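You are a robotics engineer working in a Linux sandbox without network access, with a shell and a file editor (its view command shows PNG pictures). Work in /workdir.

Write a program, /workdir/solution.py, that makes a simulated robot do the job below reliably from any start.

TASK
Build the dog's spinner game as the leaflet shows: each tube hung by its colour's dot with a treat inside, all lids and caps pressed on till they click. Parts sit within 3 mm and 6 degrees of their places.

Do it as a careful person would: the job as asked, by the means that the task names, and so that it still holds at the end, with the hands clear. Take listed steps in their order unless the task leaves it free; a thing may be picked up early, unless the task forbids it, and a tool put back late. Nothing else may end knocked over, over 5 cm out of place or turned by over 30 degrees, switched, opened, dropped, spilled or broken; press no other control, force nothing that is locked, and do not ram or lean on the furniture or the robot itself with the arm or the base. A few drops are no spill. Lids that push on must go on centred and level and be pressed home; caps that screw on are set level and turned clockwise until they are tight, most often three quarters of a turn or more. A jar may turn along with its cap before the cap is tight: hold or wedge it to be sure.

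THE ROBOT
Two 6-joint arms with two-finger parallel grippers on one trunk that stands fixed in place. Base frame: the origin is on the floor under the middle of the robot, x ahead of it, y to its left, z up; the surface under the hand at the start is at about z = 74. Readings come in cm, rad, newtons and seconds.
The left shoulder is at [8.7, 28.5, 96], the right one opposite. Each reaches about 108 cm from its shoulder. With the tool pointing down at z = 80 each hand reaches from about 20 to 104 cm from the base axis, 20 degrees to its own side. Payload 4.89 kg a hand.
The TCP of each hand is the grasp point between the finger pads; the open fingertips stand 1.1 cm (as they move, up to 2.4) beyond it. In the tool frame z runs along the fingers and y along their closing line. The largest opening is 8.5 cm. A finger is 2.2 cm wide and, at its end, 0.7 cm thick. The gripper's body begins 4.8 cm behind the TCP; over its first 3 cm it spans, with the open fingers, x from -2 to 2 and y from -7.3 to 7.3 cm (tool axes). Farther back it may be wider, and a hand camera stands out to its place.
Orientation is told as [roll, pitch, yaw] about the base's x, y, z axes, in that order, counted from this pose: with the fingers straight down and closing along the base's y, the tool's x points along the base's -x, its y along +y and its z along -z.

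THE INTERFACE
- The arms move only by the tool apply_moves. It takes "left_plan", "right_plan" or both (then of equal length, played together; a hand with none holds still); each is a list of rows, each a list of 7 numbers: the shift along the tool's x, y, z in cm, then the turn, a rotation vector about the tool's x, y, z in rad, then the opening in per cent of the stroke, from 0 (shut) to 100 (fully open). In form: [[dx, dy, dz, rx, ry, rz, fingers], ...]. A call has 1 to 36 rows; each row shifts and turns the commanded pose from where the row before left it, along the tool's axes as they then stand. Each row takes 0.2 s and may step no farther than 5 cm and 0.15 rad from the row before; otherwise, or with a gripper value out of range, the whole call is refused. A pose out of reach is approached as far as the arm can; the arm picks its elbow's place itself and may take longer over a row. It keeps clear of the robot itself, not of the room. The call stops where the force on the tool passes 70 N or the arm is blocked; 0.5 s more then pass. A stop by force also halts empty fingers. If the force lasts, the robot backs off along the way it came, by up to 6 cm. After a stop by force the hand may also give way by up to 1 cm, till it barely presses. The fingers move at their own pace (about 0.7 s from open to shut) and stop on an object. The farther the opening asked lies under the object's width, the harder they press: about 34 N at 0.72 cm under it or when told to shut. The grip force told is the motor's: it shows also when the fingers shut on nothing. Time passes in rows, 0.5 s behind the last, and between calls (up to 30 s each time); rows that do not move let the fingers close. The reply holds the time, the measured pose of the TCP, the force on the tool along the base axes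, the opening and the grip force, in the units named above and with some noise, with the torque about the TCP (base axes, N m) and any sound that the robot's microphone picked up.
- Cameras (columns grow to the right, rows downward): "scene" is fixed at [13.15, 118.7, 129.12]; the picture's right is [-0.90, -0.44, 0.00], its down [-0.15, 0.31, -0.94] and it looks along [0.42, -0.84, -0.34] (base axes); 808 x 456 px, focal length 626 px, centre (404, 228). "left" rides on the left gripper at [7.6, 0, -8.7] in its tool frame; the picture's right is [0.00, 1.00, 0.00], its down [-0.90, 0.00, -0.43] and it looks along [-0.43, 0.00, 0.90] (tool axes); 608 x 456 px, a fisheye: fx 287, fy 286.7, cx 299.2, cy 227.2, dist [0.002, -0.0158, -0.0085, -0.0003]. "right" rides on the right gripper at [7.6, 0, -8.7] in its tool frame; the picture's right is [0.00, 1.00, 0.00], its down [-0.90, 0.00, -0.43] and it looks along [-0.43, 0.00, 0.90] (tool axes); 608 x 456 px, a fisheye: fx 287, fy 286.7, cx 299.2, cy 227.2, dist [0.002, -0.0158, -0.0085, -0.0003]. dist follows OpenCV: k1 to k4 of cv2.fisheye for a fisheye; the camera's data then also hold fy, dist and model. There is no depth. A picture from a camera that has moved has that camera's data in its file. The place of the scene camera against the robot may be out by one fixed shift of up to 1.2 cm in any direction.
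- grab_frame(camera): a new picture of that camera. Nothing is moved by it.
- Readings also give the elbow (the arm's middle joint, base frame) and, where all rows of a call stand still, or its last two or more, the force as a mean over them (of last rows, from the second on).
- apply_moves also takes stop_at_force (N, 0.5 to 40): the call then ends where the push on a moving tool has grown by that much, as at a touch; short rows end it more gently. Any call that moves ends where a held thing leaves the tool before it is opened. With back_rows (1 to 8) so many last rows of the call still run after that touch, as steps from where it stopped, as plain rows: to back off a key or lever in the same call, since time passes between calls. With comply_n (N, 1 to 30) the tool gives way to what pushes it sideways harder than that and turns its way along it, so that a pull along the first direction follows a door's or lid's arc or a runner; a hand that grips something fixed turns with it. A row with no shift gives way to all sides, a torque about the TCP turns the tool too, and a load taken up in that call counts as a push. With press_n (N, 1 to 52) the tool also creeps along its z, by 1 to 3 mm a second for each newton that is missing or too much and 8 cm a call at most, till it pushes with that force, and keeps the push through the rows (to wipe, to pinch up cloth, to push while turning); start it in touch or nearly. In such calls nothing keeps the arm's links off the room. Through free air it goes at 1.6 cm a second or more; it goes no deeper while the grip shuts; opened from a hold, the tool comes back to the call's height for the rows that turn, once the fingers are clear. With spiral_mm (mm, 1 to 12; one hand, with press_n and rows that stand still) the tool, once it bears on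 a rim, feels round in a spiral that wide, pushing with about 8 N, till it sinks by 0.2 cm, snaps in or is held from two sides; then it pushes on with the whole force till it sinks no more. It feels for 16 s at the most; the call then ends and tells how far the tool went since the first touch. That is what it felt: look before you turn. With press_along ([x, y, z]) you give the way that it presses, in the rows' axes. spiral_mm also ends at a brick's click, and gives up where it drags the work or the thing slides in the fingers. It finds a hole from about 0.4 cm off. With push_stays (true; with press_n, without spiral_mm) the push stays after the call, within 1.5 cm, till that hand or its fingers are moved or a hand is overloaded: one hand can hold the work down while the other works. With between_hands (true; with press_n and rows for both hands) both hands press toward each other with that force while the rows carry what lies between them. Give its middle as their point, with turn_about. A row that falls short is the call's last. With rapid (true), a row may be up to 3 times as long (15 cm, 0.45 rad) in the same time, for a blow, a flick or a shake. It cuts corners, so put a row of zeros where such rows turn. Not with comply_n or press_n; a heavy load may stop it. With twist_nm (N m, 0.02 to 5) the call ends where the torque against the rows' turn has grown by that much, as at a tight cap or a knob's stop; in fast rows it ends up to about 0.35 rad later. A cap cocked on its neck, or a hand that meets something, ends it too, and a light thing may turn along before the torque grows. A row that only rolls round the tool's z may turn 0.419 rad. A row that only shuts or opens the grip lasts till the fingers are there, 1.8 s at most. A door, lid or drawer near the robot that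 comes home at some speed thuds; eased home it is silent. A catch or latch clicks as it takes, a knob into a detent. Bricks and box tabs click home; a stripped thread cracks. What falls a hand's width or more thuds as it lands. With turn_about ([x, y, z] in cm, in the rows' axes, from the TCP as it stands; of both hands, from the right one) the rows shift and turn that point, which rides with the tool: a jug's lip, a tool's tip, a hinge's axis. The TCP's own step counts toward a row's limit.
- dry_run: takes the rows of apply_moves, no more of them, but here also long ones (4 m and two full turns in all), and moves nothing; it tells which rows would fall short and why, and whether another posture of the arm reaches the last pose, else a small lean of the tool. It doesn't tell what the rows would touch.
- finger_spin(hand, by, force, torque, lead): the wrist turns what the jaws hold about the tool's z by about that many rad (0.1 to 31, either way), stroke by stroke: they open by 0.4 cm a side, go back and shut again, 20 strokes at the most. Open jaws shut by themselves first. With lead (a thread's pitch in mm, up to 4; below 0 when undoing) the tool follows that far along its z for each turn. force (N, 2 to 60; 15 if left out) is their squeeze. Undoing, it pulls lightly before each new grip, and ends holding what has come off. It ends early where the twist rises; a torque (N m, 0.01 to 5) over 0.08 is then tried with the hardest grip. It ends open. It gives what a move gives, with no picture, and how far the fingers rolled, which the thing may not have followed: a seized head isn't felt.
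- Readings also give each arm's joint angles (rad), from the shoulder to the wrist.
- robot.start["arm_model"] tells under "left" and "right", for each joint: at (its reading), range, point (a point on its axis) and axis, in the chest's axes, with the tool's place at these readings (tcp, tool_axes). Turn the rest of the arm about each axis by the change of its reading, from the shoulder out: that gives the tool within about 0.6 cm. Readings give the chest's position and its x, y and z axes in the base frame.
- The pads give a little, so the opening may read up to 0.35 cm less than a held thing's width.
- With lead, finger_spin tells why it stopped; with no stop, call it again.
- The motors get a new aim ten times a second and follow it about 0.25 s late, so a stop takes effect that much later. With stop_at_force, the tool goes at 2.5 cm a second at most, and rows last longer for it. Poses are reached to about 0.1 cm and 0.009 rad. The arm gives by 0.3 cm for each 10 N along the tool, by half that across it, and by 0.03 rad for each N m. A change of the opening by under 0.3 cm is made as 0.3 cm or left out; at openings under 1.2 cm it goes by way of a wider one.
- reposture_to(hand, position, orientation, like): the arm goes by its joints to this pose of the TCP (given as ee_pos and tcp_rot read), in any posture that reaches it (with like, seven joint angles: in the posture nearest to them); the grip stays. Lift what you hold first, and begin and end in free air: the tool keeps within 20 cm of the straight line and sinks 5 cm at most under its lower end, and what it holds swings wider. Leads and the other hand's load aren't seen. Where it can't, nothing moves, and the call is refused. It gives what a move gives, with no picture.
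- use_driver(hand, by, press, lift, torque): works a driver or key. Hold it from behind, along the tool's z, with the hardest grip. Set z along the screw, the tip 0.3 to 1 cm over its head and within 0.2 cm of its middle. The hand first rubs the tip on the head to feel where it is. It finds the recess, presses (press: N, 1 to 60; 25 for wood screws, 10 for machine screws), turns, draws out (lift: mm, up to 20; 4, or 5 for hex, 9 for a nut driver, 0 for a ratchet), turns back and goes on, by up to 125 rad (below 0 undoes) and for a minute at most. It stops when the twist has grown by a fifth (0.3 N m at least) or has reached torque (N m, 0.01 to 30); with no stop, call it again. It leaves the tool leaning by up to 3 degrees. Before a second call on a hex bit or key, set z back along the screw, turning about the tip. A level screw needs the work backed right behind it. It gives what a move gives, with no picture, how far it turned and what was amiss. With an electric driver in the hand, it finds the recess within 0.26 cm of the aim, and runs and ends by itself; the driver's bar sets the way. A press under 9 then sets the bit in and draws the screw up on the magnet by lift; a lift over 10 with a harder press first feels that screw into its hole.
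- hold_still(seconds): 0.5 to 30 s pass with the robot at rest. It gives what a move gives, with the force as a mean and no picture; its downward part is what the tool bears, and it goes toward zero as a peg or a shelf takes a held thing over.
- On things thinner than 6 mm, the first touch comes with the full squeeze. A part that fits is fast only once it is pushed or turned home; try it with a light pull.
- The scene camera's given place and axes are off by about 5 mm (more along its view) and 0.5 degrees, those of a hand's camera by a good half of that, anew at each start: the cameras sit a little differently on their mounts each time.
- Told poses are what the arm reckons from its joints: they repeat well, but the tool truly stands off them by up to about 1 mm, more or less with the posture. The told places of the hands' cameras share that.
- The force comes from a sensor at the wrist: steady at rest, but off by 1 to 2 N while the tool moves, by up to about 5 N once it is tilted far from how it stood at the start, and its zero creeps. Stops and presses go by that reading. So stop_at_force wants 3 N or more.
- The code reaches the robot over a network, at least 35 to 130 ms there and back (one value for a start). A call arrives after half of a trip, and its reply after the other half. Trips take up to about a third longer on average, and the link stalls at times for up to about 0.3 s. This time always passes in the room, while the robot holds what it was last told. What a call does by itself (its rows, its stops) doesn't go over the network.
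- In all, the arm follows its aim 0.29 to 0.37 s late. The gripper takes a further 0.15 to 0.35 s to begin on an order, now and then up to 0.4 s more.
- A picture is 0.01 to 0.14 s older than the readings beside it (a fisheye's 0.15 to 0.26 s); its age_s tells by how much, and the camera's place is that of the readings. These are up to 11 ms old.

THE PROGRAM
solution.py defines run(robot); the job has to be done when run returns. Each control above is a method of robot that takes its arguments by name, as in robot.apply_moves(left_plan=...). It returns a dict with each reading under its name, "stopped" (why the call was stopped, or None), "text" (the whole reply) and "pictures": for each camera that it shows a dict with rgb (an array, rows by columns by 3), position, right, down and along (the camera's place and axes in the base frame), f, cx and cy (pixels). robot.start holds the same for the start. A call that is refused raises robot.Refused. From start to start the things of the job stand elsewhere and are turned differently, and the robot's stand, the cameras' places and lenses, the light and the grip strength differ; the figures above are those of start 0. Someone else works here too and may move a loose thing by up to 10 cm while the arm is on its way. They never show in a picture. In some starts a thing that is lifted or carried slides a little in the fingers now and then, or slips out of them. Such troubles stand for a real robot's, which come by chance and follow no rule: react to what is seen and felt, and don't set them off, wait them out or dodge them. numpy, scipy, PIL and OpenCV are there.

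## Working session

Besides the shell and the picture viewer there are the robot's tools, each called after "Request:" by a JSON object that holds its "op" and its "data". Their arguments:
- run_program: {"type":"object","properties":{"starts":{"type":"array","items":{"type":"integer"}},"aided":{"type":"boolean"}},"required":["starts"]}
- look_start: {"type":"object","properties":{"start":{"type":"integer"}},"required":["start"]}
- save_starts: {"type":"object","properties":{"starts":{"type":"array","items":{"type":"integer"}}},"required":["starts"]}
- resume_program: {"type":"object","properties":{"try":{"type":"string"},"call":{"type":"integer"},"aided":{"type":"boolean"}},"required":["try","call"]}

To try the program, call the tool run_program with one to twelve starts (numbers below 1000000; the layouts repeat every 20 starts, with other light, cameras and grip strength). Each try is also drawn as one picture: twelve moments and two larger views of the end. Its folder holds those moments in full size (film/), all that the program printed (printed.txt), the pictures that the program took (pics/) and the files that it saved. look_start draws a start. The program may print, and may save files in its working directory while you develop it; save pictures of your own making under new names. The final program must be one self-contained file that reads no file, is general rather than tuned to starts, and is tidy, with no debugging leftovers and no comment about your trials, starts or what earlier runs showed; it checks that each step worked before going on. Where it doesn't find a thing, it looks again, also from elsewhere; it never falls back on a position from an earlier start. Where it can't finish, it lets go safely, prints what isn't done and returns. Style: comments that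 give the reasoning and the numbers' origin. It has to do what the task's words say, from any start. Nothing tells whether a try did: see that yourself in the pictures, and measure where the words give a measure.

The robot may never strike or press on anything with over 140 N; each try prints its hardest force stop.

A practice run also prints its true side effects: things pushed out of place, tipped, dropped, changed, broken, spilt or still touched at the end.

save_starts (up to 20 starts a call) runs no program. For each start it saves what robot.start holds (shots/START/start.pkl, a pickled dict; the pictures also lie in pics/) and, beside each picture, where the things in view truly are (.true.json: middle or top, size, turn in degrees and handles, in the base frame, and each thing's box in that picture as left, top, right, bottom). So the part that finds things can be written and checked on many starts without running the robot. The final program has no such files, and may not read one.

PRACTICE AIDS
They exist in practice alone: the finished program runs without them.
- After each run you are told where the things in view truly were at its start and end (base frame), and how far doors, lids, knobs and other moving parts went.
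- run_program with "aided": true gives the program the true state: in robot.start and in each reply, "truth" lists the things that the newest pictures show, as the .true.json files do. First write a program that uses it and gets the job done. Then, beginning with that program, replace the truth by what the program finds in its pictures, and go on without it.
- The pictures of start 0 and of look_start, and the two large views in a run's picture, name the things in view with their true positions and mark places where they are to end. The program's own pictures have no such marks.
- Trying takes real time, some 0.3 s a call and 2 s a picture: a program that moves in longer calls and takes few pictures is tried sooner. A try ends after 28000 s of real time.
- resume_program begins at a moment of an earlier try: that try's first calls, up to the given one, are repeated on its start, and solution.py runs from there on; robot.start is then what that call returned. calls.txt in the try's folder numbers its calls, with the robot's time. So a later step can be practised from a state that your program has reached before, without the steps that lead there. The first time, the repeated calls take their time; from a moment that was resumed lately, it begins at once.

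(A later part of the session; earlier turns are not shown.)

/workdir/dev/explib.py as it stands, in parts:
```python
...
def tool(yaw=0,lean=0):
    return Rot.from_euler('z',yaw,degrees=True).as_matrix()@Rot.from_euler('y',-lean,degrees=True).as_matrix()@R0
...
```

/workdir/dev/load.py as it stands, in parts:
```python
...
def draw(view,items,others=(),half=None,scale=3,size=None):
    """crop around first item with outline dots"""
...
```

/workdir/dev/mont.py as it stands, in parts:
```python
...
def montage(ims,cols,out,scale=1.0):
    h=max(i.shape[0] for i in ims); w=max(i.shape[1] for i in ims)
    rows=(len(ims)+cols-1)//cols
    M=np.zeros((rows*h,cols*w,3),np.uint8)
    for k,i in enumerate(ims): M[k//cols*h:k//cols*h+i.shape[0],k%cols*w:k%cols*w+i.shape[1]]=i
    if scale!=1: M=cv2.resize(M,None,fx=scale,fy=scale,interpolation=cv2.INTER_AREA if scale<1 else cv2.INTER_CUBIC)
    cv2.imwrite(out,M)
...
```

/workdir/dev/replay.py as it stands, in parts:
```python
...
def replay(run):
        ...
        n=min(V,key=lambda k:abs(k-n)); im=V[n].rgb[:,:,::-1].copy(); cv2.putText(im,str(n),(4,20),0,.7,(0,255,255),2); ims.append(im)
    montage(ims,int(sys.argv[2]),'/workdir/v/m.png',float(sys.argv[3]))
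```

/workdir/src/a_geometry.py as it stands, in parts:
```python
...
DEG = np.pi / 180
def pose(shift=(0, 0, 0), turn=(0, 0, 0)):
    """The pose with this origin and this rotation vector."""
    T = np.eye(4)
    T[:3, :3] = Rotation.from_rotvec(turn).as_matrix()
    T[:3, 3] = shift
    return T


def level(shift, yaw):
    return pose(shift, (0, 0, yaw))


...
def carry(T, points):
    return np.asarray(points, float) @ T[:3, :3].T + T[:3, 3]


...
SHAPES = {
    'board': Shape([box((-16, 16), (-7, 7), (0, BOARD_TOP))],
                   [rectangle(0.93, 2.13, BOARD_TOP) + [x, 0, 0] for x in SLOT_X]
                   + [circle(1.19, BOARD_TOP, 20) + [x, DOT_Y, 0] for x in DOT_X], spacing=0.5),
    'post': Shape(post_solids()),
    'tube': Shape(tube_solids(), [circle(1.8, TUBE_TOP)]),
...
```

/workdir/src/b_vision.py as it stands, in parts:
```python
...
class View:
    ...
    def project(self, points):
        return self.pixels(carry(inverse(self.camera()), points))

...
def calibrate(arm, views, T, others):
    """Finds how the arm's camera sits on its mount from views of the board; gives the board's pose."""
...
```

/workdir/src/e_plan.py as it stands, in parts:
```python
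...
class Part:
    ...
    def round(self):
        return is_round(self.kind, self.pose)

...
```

```bash
cd /workdir && grep -h "SURVEY" runs/031_start2*/trace.txt | cut -c1-150 | uniq -f1 | awk '!s[$4]++'; grep -h "SURVEY" runs/023_start*/trace.txt | cut -c1-150; cat > dev/c1.py <<'EOF'
from replay import *
run=sys.argv[1]; V,arms,L=replay(run); ks=sorted(V)[12:20]; ims=[]
tb=[t for t in V[ks[0]].truth if 'board' in t['name']][0]; print(tb['centre'],tb['yaw'])
B=level((*tb['centre'][:2],74),tb['yaw']*DEG)
for a in arms.values():
    print(a.name,a.mount); a.mount=np.zeros(6); T=B; vs=[V[k] for k in ks if V[k].arm is a]
    for k in range(4): T,s=calibrate(a,vs,T,()); print('  ',a.mount,(T-B)[:3,3],round(s,2))
    ims+=[draw(v,[(SHAPES['board'],T)],size=520) for v in vs]
montage(ims,4,'/workdir/v/m.png',1)
EOF
cd dev && python3 c1.py 031_start25
```

```text
[45] SURVEY table 74.02 wall 84.4 [array([ 0.04, -0.15,  0.11, -0.  , -0.  , -0.  ]), array([ 0.12,  0.15, -0.08,  0.  ,  0.  ,  0.  ])] missing [] [(
[45] SURVEY table 74.41 wall 89.2 [array([ 0.02,  0.37, -0.26, -0.  ,  0.  , -0.  ]), array([-0.03,  0.15,  0.12, -0.  ,  0.  , -0.  ])] missing [] [(
[45] SURVEY table 74.04 wall 84.8 [array([ 0.03, -0.12,  0.1 , -0.  , -0.  , -0.01]), array([ 0.13,  0.16, -0.07,  0.  ,  0.  ,  0.  ])] [('tube', [65
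[45] SURVEY table 74.04 wall 80.0 [array([ 0.12, -0.06,  0.41,  0.  , -0.  ,  0.  ]), array([-0.02, -0.12, -0.11,  0.  ,  0.  , -0.  ])] [('tube', [56
[45] SURVEY table 74.23 wall 89.6 [array([ 0.01,  0.38, -0.22, -0.  ,  0.  , -0.  ]), array([ 0.03,  0.17,  0.09, -0.  ,  0.  , -0.  ])] [('tube', [70
[206] SURVEY table 74.23 wall 89.6 [array([ 0.01,  0.38, -0.22, -0.  ,  0.  , -0.  ]), array([ 0.03,  0.17,  0.09, -0.  ,  0.  , -0.  ])] [('cap', [56
[232] SURVEY table 74.23 wall 89.6 [array([ 0.01,  0.38, -0.22, -0.  ,  0.  , -0.  ]), array([ 0.03,  0.17,  0.09, -0.  ,  0.  , -0.  ])] [('cap', [56
[45] SURVEY table 74.01 wall 89.2 [array([ 0.07,  0.19,  0.27, -0.  ,  0.  , -0.  ]), array([-0.32,  0.15, -0.31, -0.01, -0.  , -0.  ])] [('tube', [65
[183] SURVEY table 74.01 wall 90.0 [array([ 0.07,  0.19,  0.27, -0.  ,  0.  , -0.  ]), array([-0.32,  0.15, -0.31, -0.01, -0.  , -0.  ])] [('cap', [60
[237] SURVEY table 74.01 wall 89.6 [array([ 0.07,  0.19,  0.27, -0.  ,  0.  , -0.  ]), array([-0.32,  0.15, -0.31, -0.01, -0.  , -0.  ])] [('cap', [71
[45] SURVEY table 74.01 wall 89.2 [array([-0.08,  0.26,  0.31,  0.  ,  0.  , -0.  ]), array([ 0.16,  0.33,  0.22,  0.  , -0.  ,  0.  ])] [('tube', [68
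[219] SURVEY table 74.01 wall 89.2 [array([-0.08,  0.26,  0.31,  0.  ,  0.  , -0.  ]), array([ 0.16,  0.33,  0.22,  0.  , -0.  ,  0.  ])] [('cap', [55
[258] SURVEY table 74.01 wall 89.2 [array([-0.08,  0.26,  0.31,  0.  ,  0.  , -0.  ]), array([ 0.16,  0.33,  0.22,  0.  , -0.  ,  0.  ])] [('cap', [82
[45] SURVEY table 74.03 wall 89.6 [array([ 0.06,  0.05, -0.04, -0.  ,  0.  , -0.  ]), array([-0.29, -0.03, -0.39, -0.  ,  0.  , -0.  ])] [('tube', [65
[187] SURVEY table 74.03 wall 89.6 [array([ 0.06,  0.05, -0.04, -0.  ,  0.  , -0.  ]), array([-0.29, -0.03, -0.39, -0.  ,  0.  , -0.  ])] [('cap', [78
[213] SURVEY table 74.03 wall 89.6 [array([ 0.06,  0.05, -0.04, -0.  ,  0.  , -0.  ]), array([-0.29, -0.03, -0.39, -0.  ,  0.  , -0.  ])] [('cap', [63
[45] SURVEY table 74.05 wall 78.8 [array([ 0.26,  0.19,  0.51, -0.  , -0.  , -0.  ]), array([ 0.26,  0.15, -0.29,  0.01,  0.01,  0.  ])] [('tube', [56
[200] SURVEY table 74.05 wall 79.2 [array([ 0.26,  0.19,  0.51, -0.  , -0.  , -0.  ]), array([ 0.26,  0.15, -0.29,  0.01,  0.01,  0.  ])] [('cap', [57
[226] SURVEY table 74.05 wall 79.2 [array([ 0.26,  0.19,  0.51, -0.  , -0.  , -0.  ]), array([ 0.26,  0.15, -0.29,  0.01,  0.01,  0.  ])] [('cap', [57
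[45] SURVEY table 74.08 wall 94.4 [array([-0.21, -0.37,  0.32, -0.  ,  0.01, -0.  ]), array([ 0.24,  0.36,  0.52,  0.  , -0.  , -0.  ])] [('tube', [75
[45] SURVEY table 74.02 wall 84.4 [array([-0.22,  0.14, -0.83,  0.  , -0.01, -0.  ]), array([ 0.02,  0.16,  0.15, -0.  , -0.01, -0.  ])] [('tube', [61
[45] SURVEY table 74.01 wall 98.8 [array([-0.14,  0.18, -0.31, -0.  ,  0.  ,  0.  ]), array([-0.03,  0.16, -0.08, -0.  ,  0.  , -0.  ])] [('tube', [77
[231] SURVEY table 74.01 wall 99.6 [array([-0.14,  0.18, -0.31, -0.  ,  0.  ,  0.  ]), array([-0.03,  0.16, -0.08, -0.  ,  0.  , -0.  ])] [('cap', [91
[269] SURVEY table 74.01 wall 99.6 [array([-0.14,  0.18, -0.31, -0.  ,  0.  ,  0.  ]), array([-0.03,  0.16, -0.08, -0.  ,  0.  , -0.  ])] [('cap', [74
[45] SURVEY table 74.05 wall 84.4 [array([ 0.15, -0.  , -0.21, -0.  ,  0.  , -0.  ]), array([-0.15, -0.18, -0.11,  0.  , -0.  , -0.  ])] [('tube', [60
[123] SURVEY table 74.05 wall 84.4 [array([ 0.15, -0.  , -0.21, -0.  ,  0.  , -0.  ]), array([-0.15, -0.18, -0.11,  0.  , -0.  , -0.  ])] [('tube', [6
[149] SURVEY table 74.05 wall 84.4 [array([ 0.15, -0.  , -0.21, -0.  ,  0.  , -0.  ]), array([-0.15, -0.18, -0.11,  0.  , -0.  , -0.  ])] [('tube', [6
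[45] SURVEY table 74.02 wall 99.2 [array([ 0.13, -0.15,  0.24,  0.  , -0.01,  0.  ]), array([ 0.29,  0.17,  0.15, -0.  ,  0.  , -0.  ])] [('tube', [82
[201] SURVEY table 74.02 wall 99.2 [array([ 0.13, -0.15,  0.24,  0.  , -0.01,  0.  ]), array([ 0.29,  0.17,  0.15, -0.  ,  0.  , -0.  ])] [('cap', [79
[246] SURVEY table 74.02 wall 99.2 [array([ 0.13, -0.15,  0.24,  0.  , -0.01,  0.  ]), array([ 0.29,  0.17,  0.15, -0.  ,  0.  , -0.  ])] [('cap', [79
[68.6, -2.5, 75.3] -89.0
left [-0.032  0.153  0.119 -0.001  0.002 -0.   ]
   [-0.032 -0.236  0.884 -0.002  0.002  0.002] [-0.017  0.024 -0.022] 0.93
   [-0.035 -0.254  0.892 -0.002  0.002  0.002] [-0.018  0.024 -0.03 ] 0.93
   [-0.036 -0.255  0.892 -0.003  0.002  0.002] [-0.018  0.024 -0.031] 0.93
   [-0.036 -0.255  0.892 -0.003  0.002  0.002] [-0.018  0.024 -0.031] 0.93
right [ 0.015  0.372 -0.26  -0.002  0.002 -0.003]
   [ 0.018  0.355 -0.254 -0.003  0.002 -0.003] [-0.032  0.041  0.002] 0.92
   [ 0.015  0.368 -0.258 -0.002  0.002 -0.003] [-0.032  0.041  0.008] 0.92
   [ 0.015  0.37  -0.259 -0.002  0.002 -0.003] [-0.032  0.041  0.009] 0.92
   [ 0.015  0.37  -0.259 -0.002  0.002 -0.003] [-0.032  0.041  0.009] 0.92
```

View /workdir/v/m.png

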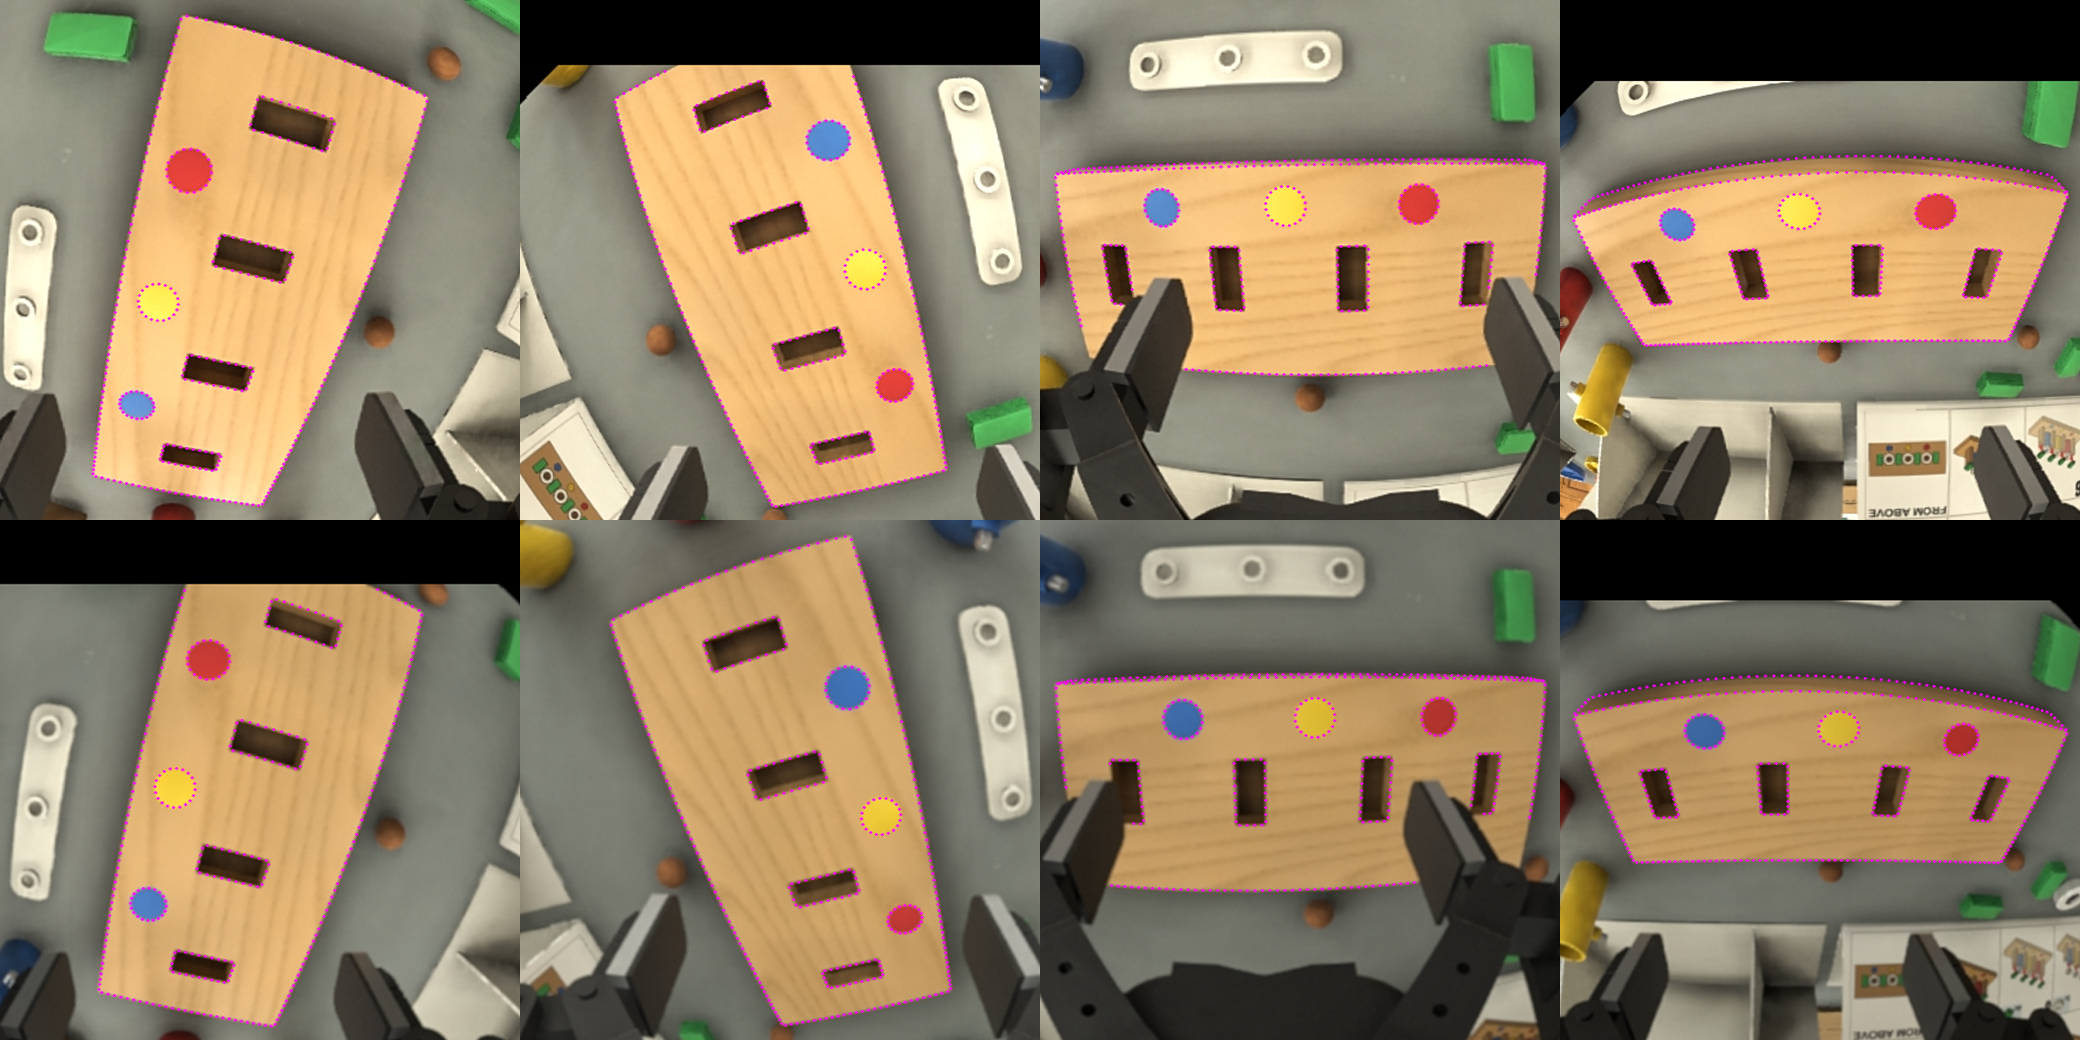

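```bash
cd /workdir && awk '/PICK lid/{f=1} f' runs/031_start22/trace.txt | grep -v "board [01]" | cut -c1-190 | head -130
```

```text
[214] PICK lid left [64.58 39.89 74.02] up 1.0 yaw/lean [-0.  0.] w 4.9 6.9 cost 0.0
[216]    measure lid 0.78 at [64.61 39.91 74.72] tilt 0.0
[216]    gone? cap None False 0.84
[216]    gone? cap None False 0.87
[216]    gone? lid None False 0.66
[217]    move l z 76.57 miss [ 0.06  0.03 -0.11] F [-0.05  1.08  0.43] op 6.93 0.1  
[218]    measure lid 0.0 at [64.61 39.91 74.72] tilt 0.0
[218] SETBACK the lid is not between the fingers
[245]    search lid [([73.6, 43.8, 74.7], np.float64(1.0), 0.81), ([51.1, -3.8, 76.0], np.float64(0.1), 0.44), ([48.3, 0.4, 76.5], np.float64(0.0), 0.33), ([76.0, -71.1, 76.5], np.float64(0.
[245] CLOSE VIEWS [73.56 43.77 74.72]
[251] CLOSE VIEWS [51.1  -3.75 75.97]
[258]    search lid [([73.6, 43.8, 74.7], np.float64(-1.0), 0.81), ([76.0, -71.1, 76.5], np.float64(0.0), 0.3), ([45.5, -70.0, 74.7], np.float64(-1.0), 0.25), ([39.5, 42.2, 76.5], np.float64
[258] SURVEY table 74.02 wall 84.4 [array([ 0.04, -0.15,  0.11, -0.  , -0.  , -0.  ]), array([ 0.12,  0.15, -0.08,  0.  ,  0.  ,  0.  ])] missing [] [('cap', [52, 26], 1), ('cap', [73, 31], 
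[258] PICK lid left [73.58 43.77 75.42] up -1.0 yaw/lean [-15.  35.] w 4.9 6.9 cost 3.5
[261]    measure lid 0.69 at [73.54 43.81 74.72] tilt 180.0
[261]    gone? cap None False 0.77
[262]    move l z 76.69 miss [-0.1  -0.01  0.02] F [-0.35  0.59  0.73] op 6.93 0.0  
[263]    measure lid 0.71 at [73.47 43.87 74.72] tilt 180.0
[264]    move l z 76.7 miss [-0.17 -0.05  0.06] F [-0.34  0.49  0.74] op 6.93 0.1  
[265]    move l z 76.69 miss [-0.06  0.03 -0.01] F [-0.58  0.8   1.06] op 4.84 38.9  
[266]    load [0.4  0.01 2.09] [32.58 -0.09] sup [0.69 0.67] at [73.48 43.9  74.73] tilt 179.9
[266] SET DOWN [47.69 16.09 76.47] 0.0
[269]    load [0.41 0.   2.09] [32.52 -0.09] sup [0.72 0.73] at [47.26 15.56 91.47] tilt 90.3
[270]    move l z 77.31 miss [ 0.46 -0.12 -0.38] F [ 3.  -3.3 -1.4] op 4.76 37.0  TOUCH
[271]    move l z 77.38 miss [ 0.06  0.04 -0.04] F [ 2.96 -2.9  -1.97] op 5.89 0.0  
[271] PICK lid left [47.82 16.06 76.47] up 0.0 yaw/lean [45. 35.] w 4.9 6.9 cost 3.6
[274]    measure lid 0.7 at [47.2  15.5  76.47] tilt 90.0
[274]    gone? cap None False 0.91
[275]    move l z 77.72 miss [0.02 0.01 0.05] F [-0.68  2.19  0.88] op 6.87 0.2  
[276]    measure lid 0.63 at [47.14 15.41 76.53] tilt 90.0
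[277]    move l z 77.72 miss [0.02 0.01 0.05] F [-0.31  2.02  0.88] op 4.76 38.2  
[278]    load [-0.55  0.02  1.89] [47.01 -0.49] sup [0.66 0.5 ] at [47.13 15.38 76.46] tilt 90.0
[278] SET DOWN [47.2  15.6  74.02] 1.0
[281]    load [-0.53 -0.    1.9 ] [47.01 -0.49] sup [0.66 0.65] at [47.24 15.51 89.71] tilt 0.6
[282]    move l z 76.44 miss [ 0.68  0.01 -0.42] F [ 2.9 -1.9 -0.8] op 4.76 38.2  TOUCH
[283]    move l z 76.45 miss [ 0.01  0.01 -0.  ] F [ 3.05 -1.89 -0.66] op 5.83 0.1  
[283] PICK lid left [54.1  39.21 74.02] up 1.0 yaw/lean [-0.  0.] w 4.9 6.9 cost 0.0
[286]    measure lid 0.71 at [54.12 39.22 74.72] tilt 0.0
[286]    gone? cap None False 0.82
[286]    gone? cap None False 0.86
[286]    gone? lid None False 0.61
[287]    move l z 76.41 miss [0.02 0.07 0.05] F [0.13 0.64 0.79] op 6.84 0.1  
[288]    measure lid 0.84 at [54.12 39.28 74.79] tilt 0.0
[289]    move l z 76.43 miss [0.02 0.07 0.03] F [-0.25  0.53  0.89] op 4.93 38.6  
[290]    move l z 76.43 miss [0.02 0.07 0.03] F [-0.27  0.48  0.84] op 6.93 0.1  
[292]    move l z 76.44 miss [0.01 0.07 0.02] F [0.38 1.21 0.62] op 4.87 38.7  
[293]    move l z 76.44 miss [0.01 0.07 0.02] F [0.35 1.21 0.47] op 6.87 0.1  
[295]    move l z 76.44 miss [0.02 0.07 0.02] F [0.72 0.97 0.28] op 4.76 38.6  
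[296]    load [-0.01 -0.    1.64] [ 0.13 -0.11] sup [0.89 0.89] at [54.11 39.31 74.82] tilt 0.0
[296] INSTALL lid 0
[299]    load [0.01 0.01 1.64] [ 0.08 -0.11] sup [0.76 0.73] at [63.73 15.36 92.66] tilt 0.2
[299]    measure tube 0.86 at [63.63 13.31 83.04] tilt 0.5 | err [0.03 0.01 0.04] tt 0 yaw 0.4
[300]    move l z 90.97 miss [0.01 0.03 0.01] F [0.25 1.55 0.68] op 4.76 39.1  
[301]    load [0.01 0.01 1.64] [ 0.05 -0.11] sup [0.74 0.74] at [63.59 13.39 89.32] tilt 0.3
[302]    move l z 91.29 miss [-0.03  0.06 -0.02] F [0.41 1.38 0.57] op 4.76 38.3  
[303]    move l z 90.0 miss [-0.01  0.08  0.04] F [-0.34  1.41  0.36] op 4.76 38.6  
[304]    move l z 90.02 miss [-0.09  0.03  0.04] F [ 0.35  0.51 -0.27] op 4.76 38.9  
[305]    move l z 89.75 miss [-0.08  0.02  0.08] F [0.13 0.9  0.5 ] op 4.76 38.5  
[306]    move l z 89.59 miss [-0.06  0.03 -0.04] F [ 0.12  0.61 -0.08] op 4.76 38.1  
[307]    move l z 89.17 miss [-0.11  0.05 -0.7 ] F [0.2 1.3 1.7] op 4.76 38.5  TOUCH
[308]    move l z 89.15 miss [ 0.02 -0.05 -0.38] F [-0.67  1.75  9.04] op 4.76 38.9  
[309]    move l z 89.12 miss [ 0.05 -0.06 -0.75] F [-0.33  1.87 17.01] op 4.76 39.2  
[310]    move l z 89.02 miss [ 0.07 -0.06 -1.05] F [-1.21  2.37 21.68] op 4.76 38.4 snap 
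[312]    move l z 89.11 miss [0.   0.05 0.04] F [0.17 0.75 0.22] op 5.89 0.2  
[312] CONFIRM lid 0
[315]    gone? lid 0 False 0.52
[315] PICK lid left [47.17 15.56 74.02] up 1.0 yaw/lean [-0.  0.] w 4.9 6.9 cost 0.0
[317]    measure lid 0.59 at [47.2  15.49 74.72] tilt 0.0
[317]    gone? cap None False 0.92
[318]    move l z 76.42 miss [0.   0.11 0.04] F [0.47 1.08 0.57] op 6.87 0.0  
[319]    measure lid 0.7 at [47.22 15.52 74.81] tilt 0.0
[320]    move l z 76.44 miss [0.   0.11 0.02] F [0.57 1.22 0.63] op 4.93 38.1  
[321]    move l z 76.43 miss [0.   0.11 0.03] F [0.56 1.19 0.58] op 6.87 0.0  
[323]    move l z 76.45 miss [-0.    0.12  0.01] F [0.2  1.04 0.55] op 4.84 38.3  
[324]    move l z 76.45 miss [-0.    0.12  0.01] F [0.31 1.02 0.23] op 6.93 0.0  
[326]    move l z 76.46 miss [ 0.03  0.11 -0.  ] F [0.38 0.47 2.29] op 4.84 38.1  
[327]    move l z 76.4 miss [0.04 0.11 0.06] F [0.33 0.71 1.72] op 6.93 0.1  
[329]    move l z 76.41 miss [0.05 0.11 0.05] F [0.03 0.58 0.26] op 4.76 38.3  
[330]    load [-0.01  0.    1.55] [0.06 0.29] sup [0.72 0.75] at [47.19 15.64 74.86] tilt 0.1
[330] INSTALL lid 1
[333]    load [0.   0.   1.52] [0.06 0.29] sup [0.73 0.74] at [63.41  7.59 92.91] tilt 0.5
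[333]    measure tube 0.87 at [63.27  5.48 83.04] tilt 0.6 | err [-0.03 -0.02  0.04] tt 1 yaw 0.4
[334]    move l z 90.89 miss [ 0.03 -0.02 -0.04] F [0.32 1.35 0.37] op 4.76 38.8  
[335]    load [0.01 0.02 1.51] [0.03 0.29] sup [0.74 0.69] at [63.28  5.54 89.35] tilt 0.3
[336]    move l z 91.25 miss [-0.06 -0.01 -0.09] F [ 0.36  1.99 -0.13] op 4.76 38.4  
[337]    move l z 90.33 miss [-0.12 -0.06 -0.38] F [0.5 1.4 0.6] op 4.76 38.2  TOUCH
[340]    load [0.02 0.02 1.5 ] [0.02 0.29] sup [0.73 0.71] at [63.42  7.56 93.16] tilt 0.2
[340]    measure tube 0.88 at [63.28  5.49 83.06] tilt 0.7 | err [-0.02 -0.01  0.06] tt 1 yaw 0.4
[341]    move l z 90.82 miss [-0.01 -0.01  0.03] F [-0.18  1.24  0.04] op 4.76 38.3  
[342]    load [0.03 0.02 1.5 ] [-0.02  0.29] sup [0.74 0.73] at [63.27  5.59 89.33] tilt 0.2
[343]    move l z 91.12 miss [0.02 0.06 0.02] F [ 0.18 -0.21 -0.42] op 4.76 38.2  
[344]    move l z 90.33 miss [ 0.17  0.04 -0.39] F [1.2 0.1 0.2] op 4.76 38.6  TOUCH
[347]    load [0.04 0.02 1.49] [-0.04  0.29] sup [0.66 0.68] at [63.44  7.59 93.1 ] tilt 0.2
[347]    measure tube 0.86 at [63.3   5.48 83.05] tilt 0.6 | err [-0.   -0.02  0.05] tt 1 yaw 0.4
[348]    move l z 90.79 miss [-0.    0.01  0.04] F [ 0.1   1.06 -0.2 ] op 4.76 38.4  
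[349]    load [0.02 0.02 1.49] [-0.09  0.29] sup [0.76 0.71] at [63.29  5.59 89.29] tilt 0.2
[350]    move l z 91.09 miss [-0.02 -0.    0.03] F [ 0.58  0.26 -0.09] op 4.76 38.4  
[351]    move l z 90.31 miss [ 0.09 -0.04 -0.4 ] F [0.8 1.3 1. ] op 4.76 38.4  TOUCH
[354]    load [0.03 0.02 1.48] [-0.11  0.29] sup [0.74 0.73] at [63.43  7.57 93.09] tilt 0.4
[354]    measure tube 0.87 at [63.29  5.49 83.03] tilt 0.8 | err [-0.01 -0.01  0.03] tt 1 yaw 0.4
[355]    move l z 90.77 miss [-0.01 -0.01  0.03] F [-0.05  1.33 -0.76] op 4.76 38.2  
[356]    load [ 0.03 -0.    1.48] [-0.15  0.29] sup [0.71 0.71] at [63.27  5.55 89.29] tilt 0.3
[357]    move l z 91.13 miss [ 0.04 -0.01 -0.  ] F [ 0.24  0.26 -0.23] op 4.76 38.3  
[358]    move l z 90.33 miss [ 0.15 -0.   -0.4 ] F [0.7 0.9 0.8] op 4.76 38.1  TOUCH
[359] SETBACK the lid does not go in
[361]    move l z 76.42 miss [-0.04  0.09 -0.01] F [0.45 1.42 1.39] op 4.76 38.5  
[362]    move l z 76.31 miss [-0.03  0.08  0.1 ] F [0.2  1.43 0.88] op 5.89 0.1  
[389]    search lid [([51.0, 1.6, 76.5], np.float64(0.0), 0.36), ([76.1, -70.5, 76.5], np.float64(0.0), 0.35), ([51.0, -3.7, 76.5], np.float64(0.0), 0.32), ([45.5, -69.9, 74.7], np.float64(-
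[389] CLOSE VIEWS [51.02  1.61 76.47]
[395] CLOSE VIEWS [ 76.06 -70.52  76.47]
[402]    search lid [([76.2, -71.6, 76.5], np.float64(0.0), 0.3), ([45.5, -69.9, 74.7], np.float64(-1.0), 0.29), ([39.5, 40.9, 76.5], np.float64(0.0), 0.26), ([85.0, 43.7, 76.5], np.float64(
[402] CLOSE VIEWS [ 45.5  -69.91  74.72]
[408]    search lid [([39.5, 40.9, 76.5], np.float64(0.0), 0.26), ([76.2, -71.6, 76.5], np.float64(0.0), 0.26), ([85.0, 43.7, 76.5], np.float64(0.0), 0.26), ([47.2, 15.8, 74.7], np.float64(1
[408] CLOSE VIEWS [39.5  40.92 76.47]
[415]    search lid [([76.2, -71.6, 76.5], np.float64(0.0), 0.26), ([85.3, 43.8, 76.8], np.float64(-0.1), 0.26), ([46.7, -68.2, 74.7], np.float64(-1.0), 0.24), ([50.4, -3.7, 76.5], np.float6
[415] CLOSE VIEWS [85.28 43.77 76.84]
[421]    search lid [([76.2, -71.6, 76.5], np.float64(0.0), 0.26), ([46.7, -68.2, 74.7], np.float64(-1.0), 0.24), ([50.4, -3.7, 76.5], np.float64(0.0), 0.24), ([84.5, 44.6, 76.5], np.float64
[447] SURVEY table 74.02 wall 84.4 [array([ 0.04, -0.15,  0.11, -0.  , -0.  , -0.  ]), array([ 0.12,  0.15, -0.08,  0.  ,  0.  ,  0.  ])] missing [('lid', 2, 1)] [('cap', [52, 26], 1), ('cap
[447] PICK lid left [44.6  38.23 74.02] up 1.0 yaw/lean [-0.  0.] w 4.9 6.9 cost 0.0
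[449]    measure lid 0.73 at [44.64 38.24 74.72] tilt 0.0 | err [ 0.04 -0.06  0.02] tt 0 yaw -83.0
[449]    gone? cap None False 0.86
[450]    move l z 76.47 miss [ 0.01  0.08 -0.01] F [-0.3   1.02  0.91] op 6.93 0.0  
[451]    measure lid 0.84 at [44.66 38.3  74.79] tilt 0.0 | err [0.06 0.   0.09] tt 0 yaw -83.0
[452]    move l z 76.48 miss [ 0.01  0.08 -0.02] F [-0.54  0.97  1.07] op 4.87 38.5  
[453]    move l z 76.48 miss [ 0.01  0.08 -0.02] F [-0.55  0.96  0.99] op 6.87 0.1  
[455]    move l z 76.49 miss [-0.    0.08 -0.03] F [-0.64  1.48  0.41] op 4.81 38.5  
[456]    move l z 76.5 miss [-0.    0.08 -0.04] F [-0.52  1.62  0.11] op 6.93 0.1  
[458]    move l z 76.5 miss [ 0.    0.08 -0.04] F [-0.62  0.75  2.42] op 4.93 38.7  
[459]    move l z 76.39 miss [0.01 0.07 0.07] F [-0.54  0.96  1.11] op 6.93 0.0  
[461]    move l z 76.4 miss [0.01 0.08 0.06] F [-0.78  1.61  0.39] op 4.76 38.1  
```

```bash
cd /workdir && awk '/PICK cap/{f=1} f' runs/031_start27/trace.txt | grep -v "board [01]\|gone" | cut -c1-230 | head -70
```

```text
[331] PICK cap left [71.06 27.52 74.02] up 1.0 yaw/lean [-107.   -0.] w 4.9 6.9 cost 0.2
[333]    measure cap 0.92 at [71.06 27.6  74.87] tilt 0.0 | err [-0.04  0.1   0.07] tt 0 yaw 0.6
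[334]    move l z 76.46 miss [-0.01 -0.07 -0.  ] F [ 0.95 -0.16  0.35] op 6.86 0.1  
[335]    measure cap 0.76 at [71.1  27.47 74.88] tilt 0.0 | err [-0.   -0.03  0.08] tt 0 yaw 0.6
[336]    move l z 76.46 miss [ 0.02 -0.04  0.01] F [ 1.23 -0.25  0.57] op 6.86 0.0  
[337]    move l z 76.47 miss [ 0.02 -0.04 -0.  ] F [ 1.21 -0.18  0.46] op 4.88 33.1  
[338]    load [-0.06 -0.02  1.58] [ 0.12 -0.17] sup [0.8  0.77] at [71.07 27.49 74.9 ] tilt 0.0 | err [-0.03 -0.01 -0.  ] tt 0 yaw -0.4
[338] INSTALL cap 0
[341]    load [-0.05  0.02  1.58] [ 0.12 -0.17] sup [0.7  0.68] at [68.46 16.79 90.27] tilt 0.1 | err [ 0.06 -0.01  0.07] tt 0 yaw -0.0
[342]    move l z 89.67 miss [-0.01 -0.03  0.05] F [ 1.33 -0.12  0.57] op 4.88 33.9  
[343]    load [-0.23  0.    1.91] [-3.02 -0.17] sup [0.62 0.89] at [68.46 16.65 87.77] tilt 3.4 | err [ 0.06 -0.25 -0.33] tt 0 yaw -0.0
[344]    move l z 88.6 miss [-0.04 -0.04 -1.06] F [ 1.4 -0.7  1.5] op 4.88 33.9  TOUCH
[345]    SPIRAL [68.78 16.65 88.67]  ['[0.31, -0.42, 0.07]'] 
[348]    load [-0.22  0.01  1.91] [-3.02 -0.17] sup [0.93 0.93] at [68.54 16.75 90.23] tilt 0.1 | err [ 0.04 -0.25 -0.27] tt 3 yaw -0.2
[349]    move l z 90.04 miss [-0.08  0.03 -0.02] F [ 1.15 -0.44  0.07] op 4.88 33.5  
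[350]    load [-0.22 -0.    1.92] [-3.03 -0.17] sup [0.91 0.91] at [68.54 16.72 88.16] tilt 0.1 | err [ 0.04 -0.28 -0.24] tt 3 yaw -0.2
[351]    move l z 88.61 miss [-0.15  0.   -1.06] F [ 0.9 -0.5  0.7] op 4.88 34.0  TOUCH
[352]    SPIRAL [68.37 17.13 87.82]  ['[-0.15, 0.06, -0.79]'] it sank and bears again, or is held from two sides; the comm
[353]    move l z 87.77 miss [-0.03  0.07 -0.35] F [ 0.03 -0.31  8.71] op 4.88 34.1  
[354]    move l z 87.73 miss [-0.07  0.07 -0.71] F [ 0.69 -0.85 14.51] op 4.88 33.8  
[355]    move l z 87.6 miss [-0.02  0.09 -0.98] F [-2.2  -0.18 21.72] op 4.88 33.4 snap 
[357]    move l z 87.65 miss [ 0.05 -0.   -0.21] F [ 0.73 -0.33  0.49] op 5.97 0.1  
[357] CONFIRM cap 0
[360] PICK cap left [79.3  31.84 74.02] up 1.0 yaw/lean [-69.   0.] w 4.9 6.9 cost 0.1
[362]    measure cap 0.84 at [79.26 31.87 74.87] tilt 0.0 | err [0.06 0.07 0.07] tt 0 yaw -0.4
[363]    move l z 76.49 miss [ 0.01  0.01 -0.03] F [ 1.03 -0.22  0.45] op 6.94 0.0  
[364]    measure cap 0.84 at [79.3  31.77 74.88] tilt 0.0 | err [ 0.1  -0.03  0.08] tt 0 yaw -0.3
[365]    move l z 76.5 miss [ 0.01  0.02 -0.04] F [ 0.99 -0.13  0.46] op 4.88 33.8  
[366]    load [-0.12 -0.03  1.61] [ 0.   -0.11] sup [0.89 0.85] at [79.29 31.76 74.89] tilt 0.0 | err [-0.01 -0.04 -0.01] tt 0 yaw 0.7
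[366] INSTALL cap 1
[369]    load [-0.39 -0.05  2.08] [-1.73 -0.11] sup [0.65 0.75] at [68.78  8.71 89.72] tilt 1.6 | err [-0.02 -0.29 -0.38] tt 0 yaw 0.3
[370]    move l z 90.57 miss [ 0.01  0.1  -0.37] F [1.57 0.24 6.86] op 4.88 33.8  TOUCH
[370] SETBACK the cap met something on its way down
[373]    move l z 76.56 miss [-0.01  0.01 -0.06] F [ 1.29 -0.11  0.34] op 4.88 33.4  
[374]    move l z 76.56 miss [-0.01  0.01 -0.06] F [ 1.24 -0.11  0.53] op 5.97 0.1  
[401] SURVEY table 74.02 wall 89.6 [array([-0.06,  0.25,  0.31,  0.  ,  0.  ,  0.  ]), array([ 0.15,  0.36,  0.16,  0.  , -0.  , -0.  ])] missing [] [('cap', [79, 32], 1), ('cap', [82, 19], 1), ('cap', [55, 21], 1)]
[401] PICK cap left [82.33 18.79 74.02] up 1.0 yaw/lean [54.  0.] w 4.9 6.9 cost 0.4
[403]    measure cap 0.88 at [82.44 18.8  74.87] tilt 0.0 | err [0.14 0.   0.07] tt 0 yaw 0.6
[404]    move l z 76.45 miss [-0.05  0.04  0.01] F [1.78 0.11 0.62] op 6.9 0.0  
[405]    measure cap 0.79 at [82.39 18.84 74.89] tilt 0.0 | err [0.09 0.04 0.09] tt 0 yaw 0.0
[406]    move l z 76.45 miss [-0.04  0.03  0.01] F [1.87 0.14 0.66] op 4.88 33.4  
[407]    load [0.01 0.03 1.55] [ 0.01 -0.23] sup [0.87 0.9 ] at [82.42 18.81 74.91] tilt 0.0 | err [0.02 0.11 0.01] tt 0 yaw 0.0
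[407] INSTALL cap 1
[410]    load [0.04 0.02 1.56] [ 0.01 -0.23] sup [0.64 0.65] at [68.79  9.04 90.17] tilt 0.5 | err [ 0.09 -0.06  0.07] tt 1 yaw -0.9
[411]    move l z 89.7 miss [ 0.01  0.   -0.01] F [1.23 0.05 0.23] op 4.88 33.7  
[412]    load [-0.01 -0.    1.81] [-1.38 -0.23] sup [0.52 0.65] at [68.78  8.98 87.9 ] tilt 1.2 | err [ 0.08 -0.12 -0.2 ] tt 1 yaw -0.9
[413]    move l z 88.63 miss [ 0.01  0.01 -1.17] F [0.9 0.4 0.9] op 4.88 34.1  TOUCH
[414]    SPIRAL [69.06  8.67 87.76]  ['[0.29, -0.4, 0.03]'] 
[415]    move l z 87.66 miss [ 0.07 -0.13 -0.3 ] F [-4.26  3.31 13.87] op 4.88 34.2 snap 
[417]    move l z 87.67 miss [ 0.12 -0.11  0.04] F [1.18 0.02 0.13] op 5.97 0.1  
[417] CONFIRM cap 1
[420] PICK cap left [54.84 21.   74.02] up 1.0 yaw/lean [-80.   0.] w 4.9 6.9 cost 0.4
[422]    measure cap 0.76 at [54.83 21.02 74.87] tilt 0.0 | err [0.03 0.02 0.07] tt 0 yaw 0.3
[423]    move l z 76.44 miss [-0.05  0.01  0.02] F [ 1.42 -0.27  0.48] op 6.94 0.0  
[424]    measure cap 0.85 at [54.89 20.95 74.88] tilt 0.0 | err [ 0.09 -0.05  0.08] tt 0 yaw 0.4
[425]    move l z 76.45 miss [-0.05  0.01  0.01] F [ 1.32 -0.31  0.58] op 4.88 33.6  
[426]    load [-0.05  0.05  1.57] [ 0.11 -0.  ] sup [0.81 0.83] at [54.91 20.97 74.89] tilt 0.0 | err [ 0.11 -0.03 -0.01] tt 0 yaw 0.4
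[426] INSTALL cap 2
[429]    load [-0.04  0.02  1.57] [0.12 0.  ] sup [0.71 0.7 ] at [69.06  1.27 90.2 ] tilt 0.3 | err [ 0.06 -0.03  0.  ] tt 0 yaw 0.3
[430]    move l z 89.71 miss [ 0.07  0.03 -0.01] F [ 1.11 -0.32  0.58] op 4.88 33.5  
[431]    load [-0.29 -0.02  2.03] [-1.91  0.  ] sup [0.47 0.66] at [69.08  1.03 87.68] tilt 1.8 | err [-0.02 -0.37 -0.42] tt 0 yaw 0.3
[432]    move l z 88.62 miss [-0.08  0.09 -0.96] F [ 1.5 -0.1  1.5] op 4.88 32.9  TOUCH
[433]    SPIRAL [69.27  1.04 88.72]  ['[0.16, -0.51, 0.08]'] 
[436]    load [-0.3  -0.01  2.03] [-1.9 -0. ] sup [0.75 0.69] at [69.14  1.24 90.18] tilt 0.0 | err [ 0.04 -0.36 -0.42] tt 2 yaw -0.3
[437]    move l z 90.52 miss [ 0.02  0.16 -0.35] F [ 1.2 -0.1  1.2] op 4.88 33.6  TOUCH
[437] SETBACK the cap met something on its way down
[440]    move l z 76.47 miss [ 0.01 -0.01 -0.02] F [1.38 0.18 1.65] op 4.88 33.8  
[441]    move l z 76.37 miss [-0.01 -0.01  0.08] F [ 1.4  -0.15  1.25] op 5.97 0.1  
[468] SURVEY table 74.02 wall 89.6 [array([-0.06,  0.25,  0.31,  0.  ,  0.  ,  0.  ]), array([ 0.15,  0.36,  0.16,  0.  , -0.  , -0.  ])] missing [] [('cap', [79, 32], 1), ('cap', [55, 21], 1)]
[468] SETBACK no cap is seen where it can be taken
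```

```bash
cd /workdir && cat > dev/c2.py <<'EOF'
from replay import *
V,arms,L=replay('031_start27'); ims=[]
for n,c,tilt in ((338,[-0.06,-0.02,1.58],0),(343,[-0.06,-0.02,1.58],0),(343,[-0.23,0,1.91],-3),(426,[-0.05,0.05,1.57],0),(431,[-0.05,0.05,1.57],0),(431,[-0.29,-0.02,2.03],-1.9)):
    v=V[n]; T=v.tool@pose(c,(0,tilt*DEG,0))@pose(turn=(0,np.pi,0))@pose((0,0,-.85))
    ims.append(draw(v,[(SHAPES['cap'],T)],size=500,half=85))
V,arms,L=replay('031_start22')
for n,c in ((250,(73.6,43.8)),(261,(73.6,43.8)),(263,(73.5,43.85)),(317,(47.2,15.5)),(319,(47.2,15.5)),(286,(54.1,39.2))):
    n=min(V,key=lambda k:abs(k-n)); ims.append(draw(V[n],[(SHAPES['lid'],pose((*c,74)))],size=500) if 0 else None); v=V[n]; uv=v.project(carry(pose((*c,74)),SHAPES['lid'].corners)); cc=uv.mean(0); h=(uv.max(0)-uv.min(0)).max()/2+12; s=250/h
    ims[-1]=cv2.warpAffine(v.rgb[:,:,::-1].copy(),np.array([[s,0,250-s*cc[0]],[0,s,250-s*cc[1]]]),(500,500),flags=cv2.INTER_CUBIC)
montage(ims,3,'/workdir/v/m.png',1)
EOF
cd dev && python3 c2.py
```

```text
(no output)
```

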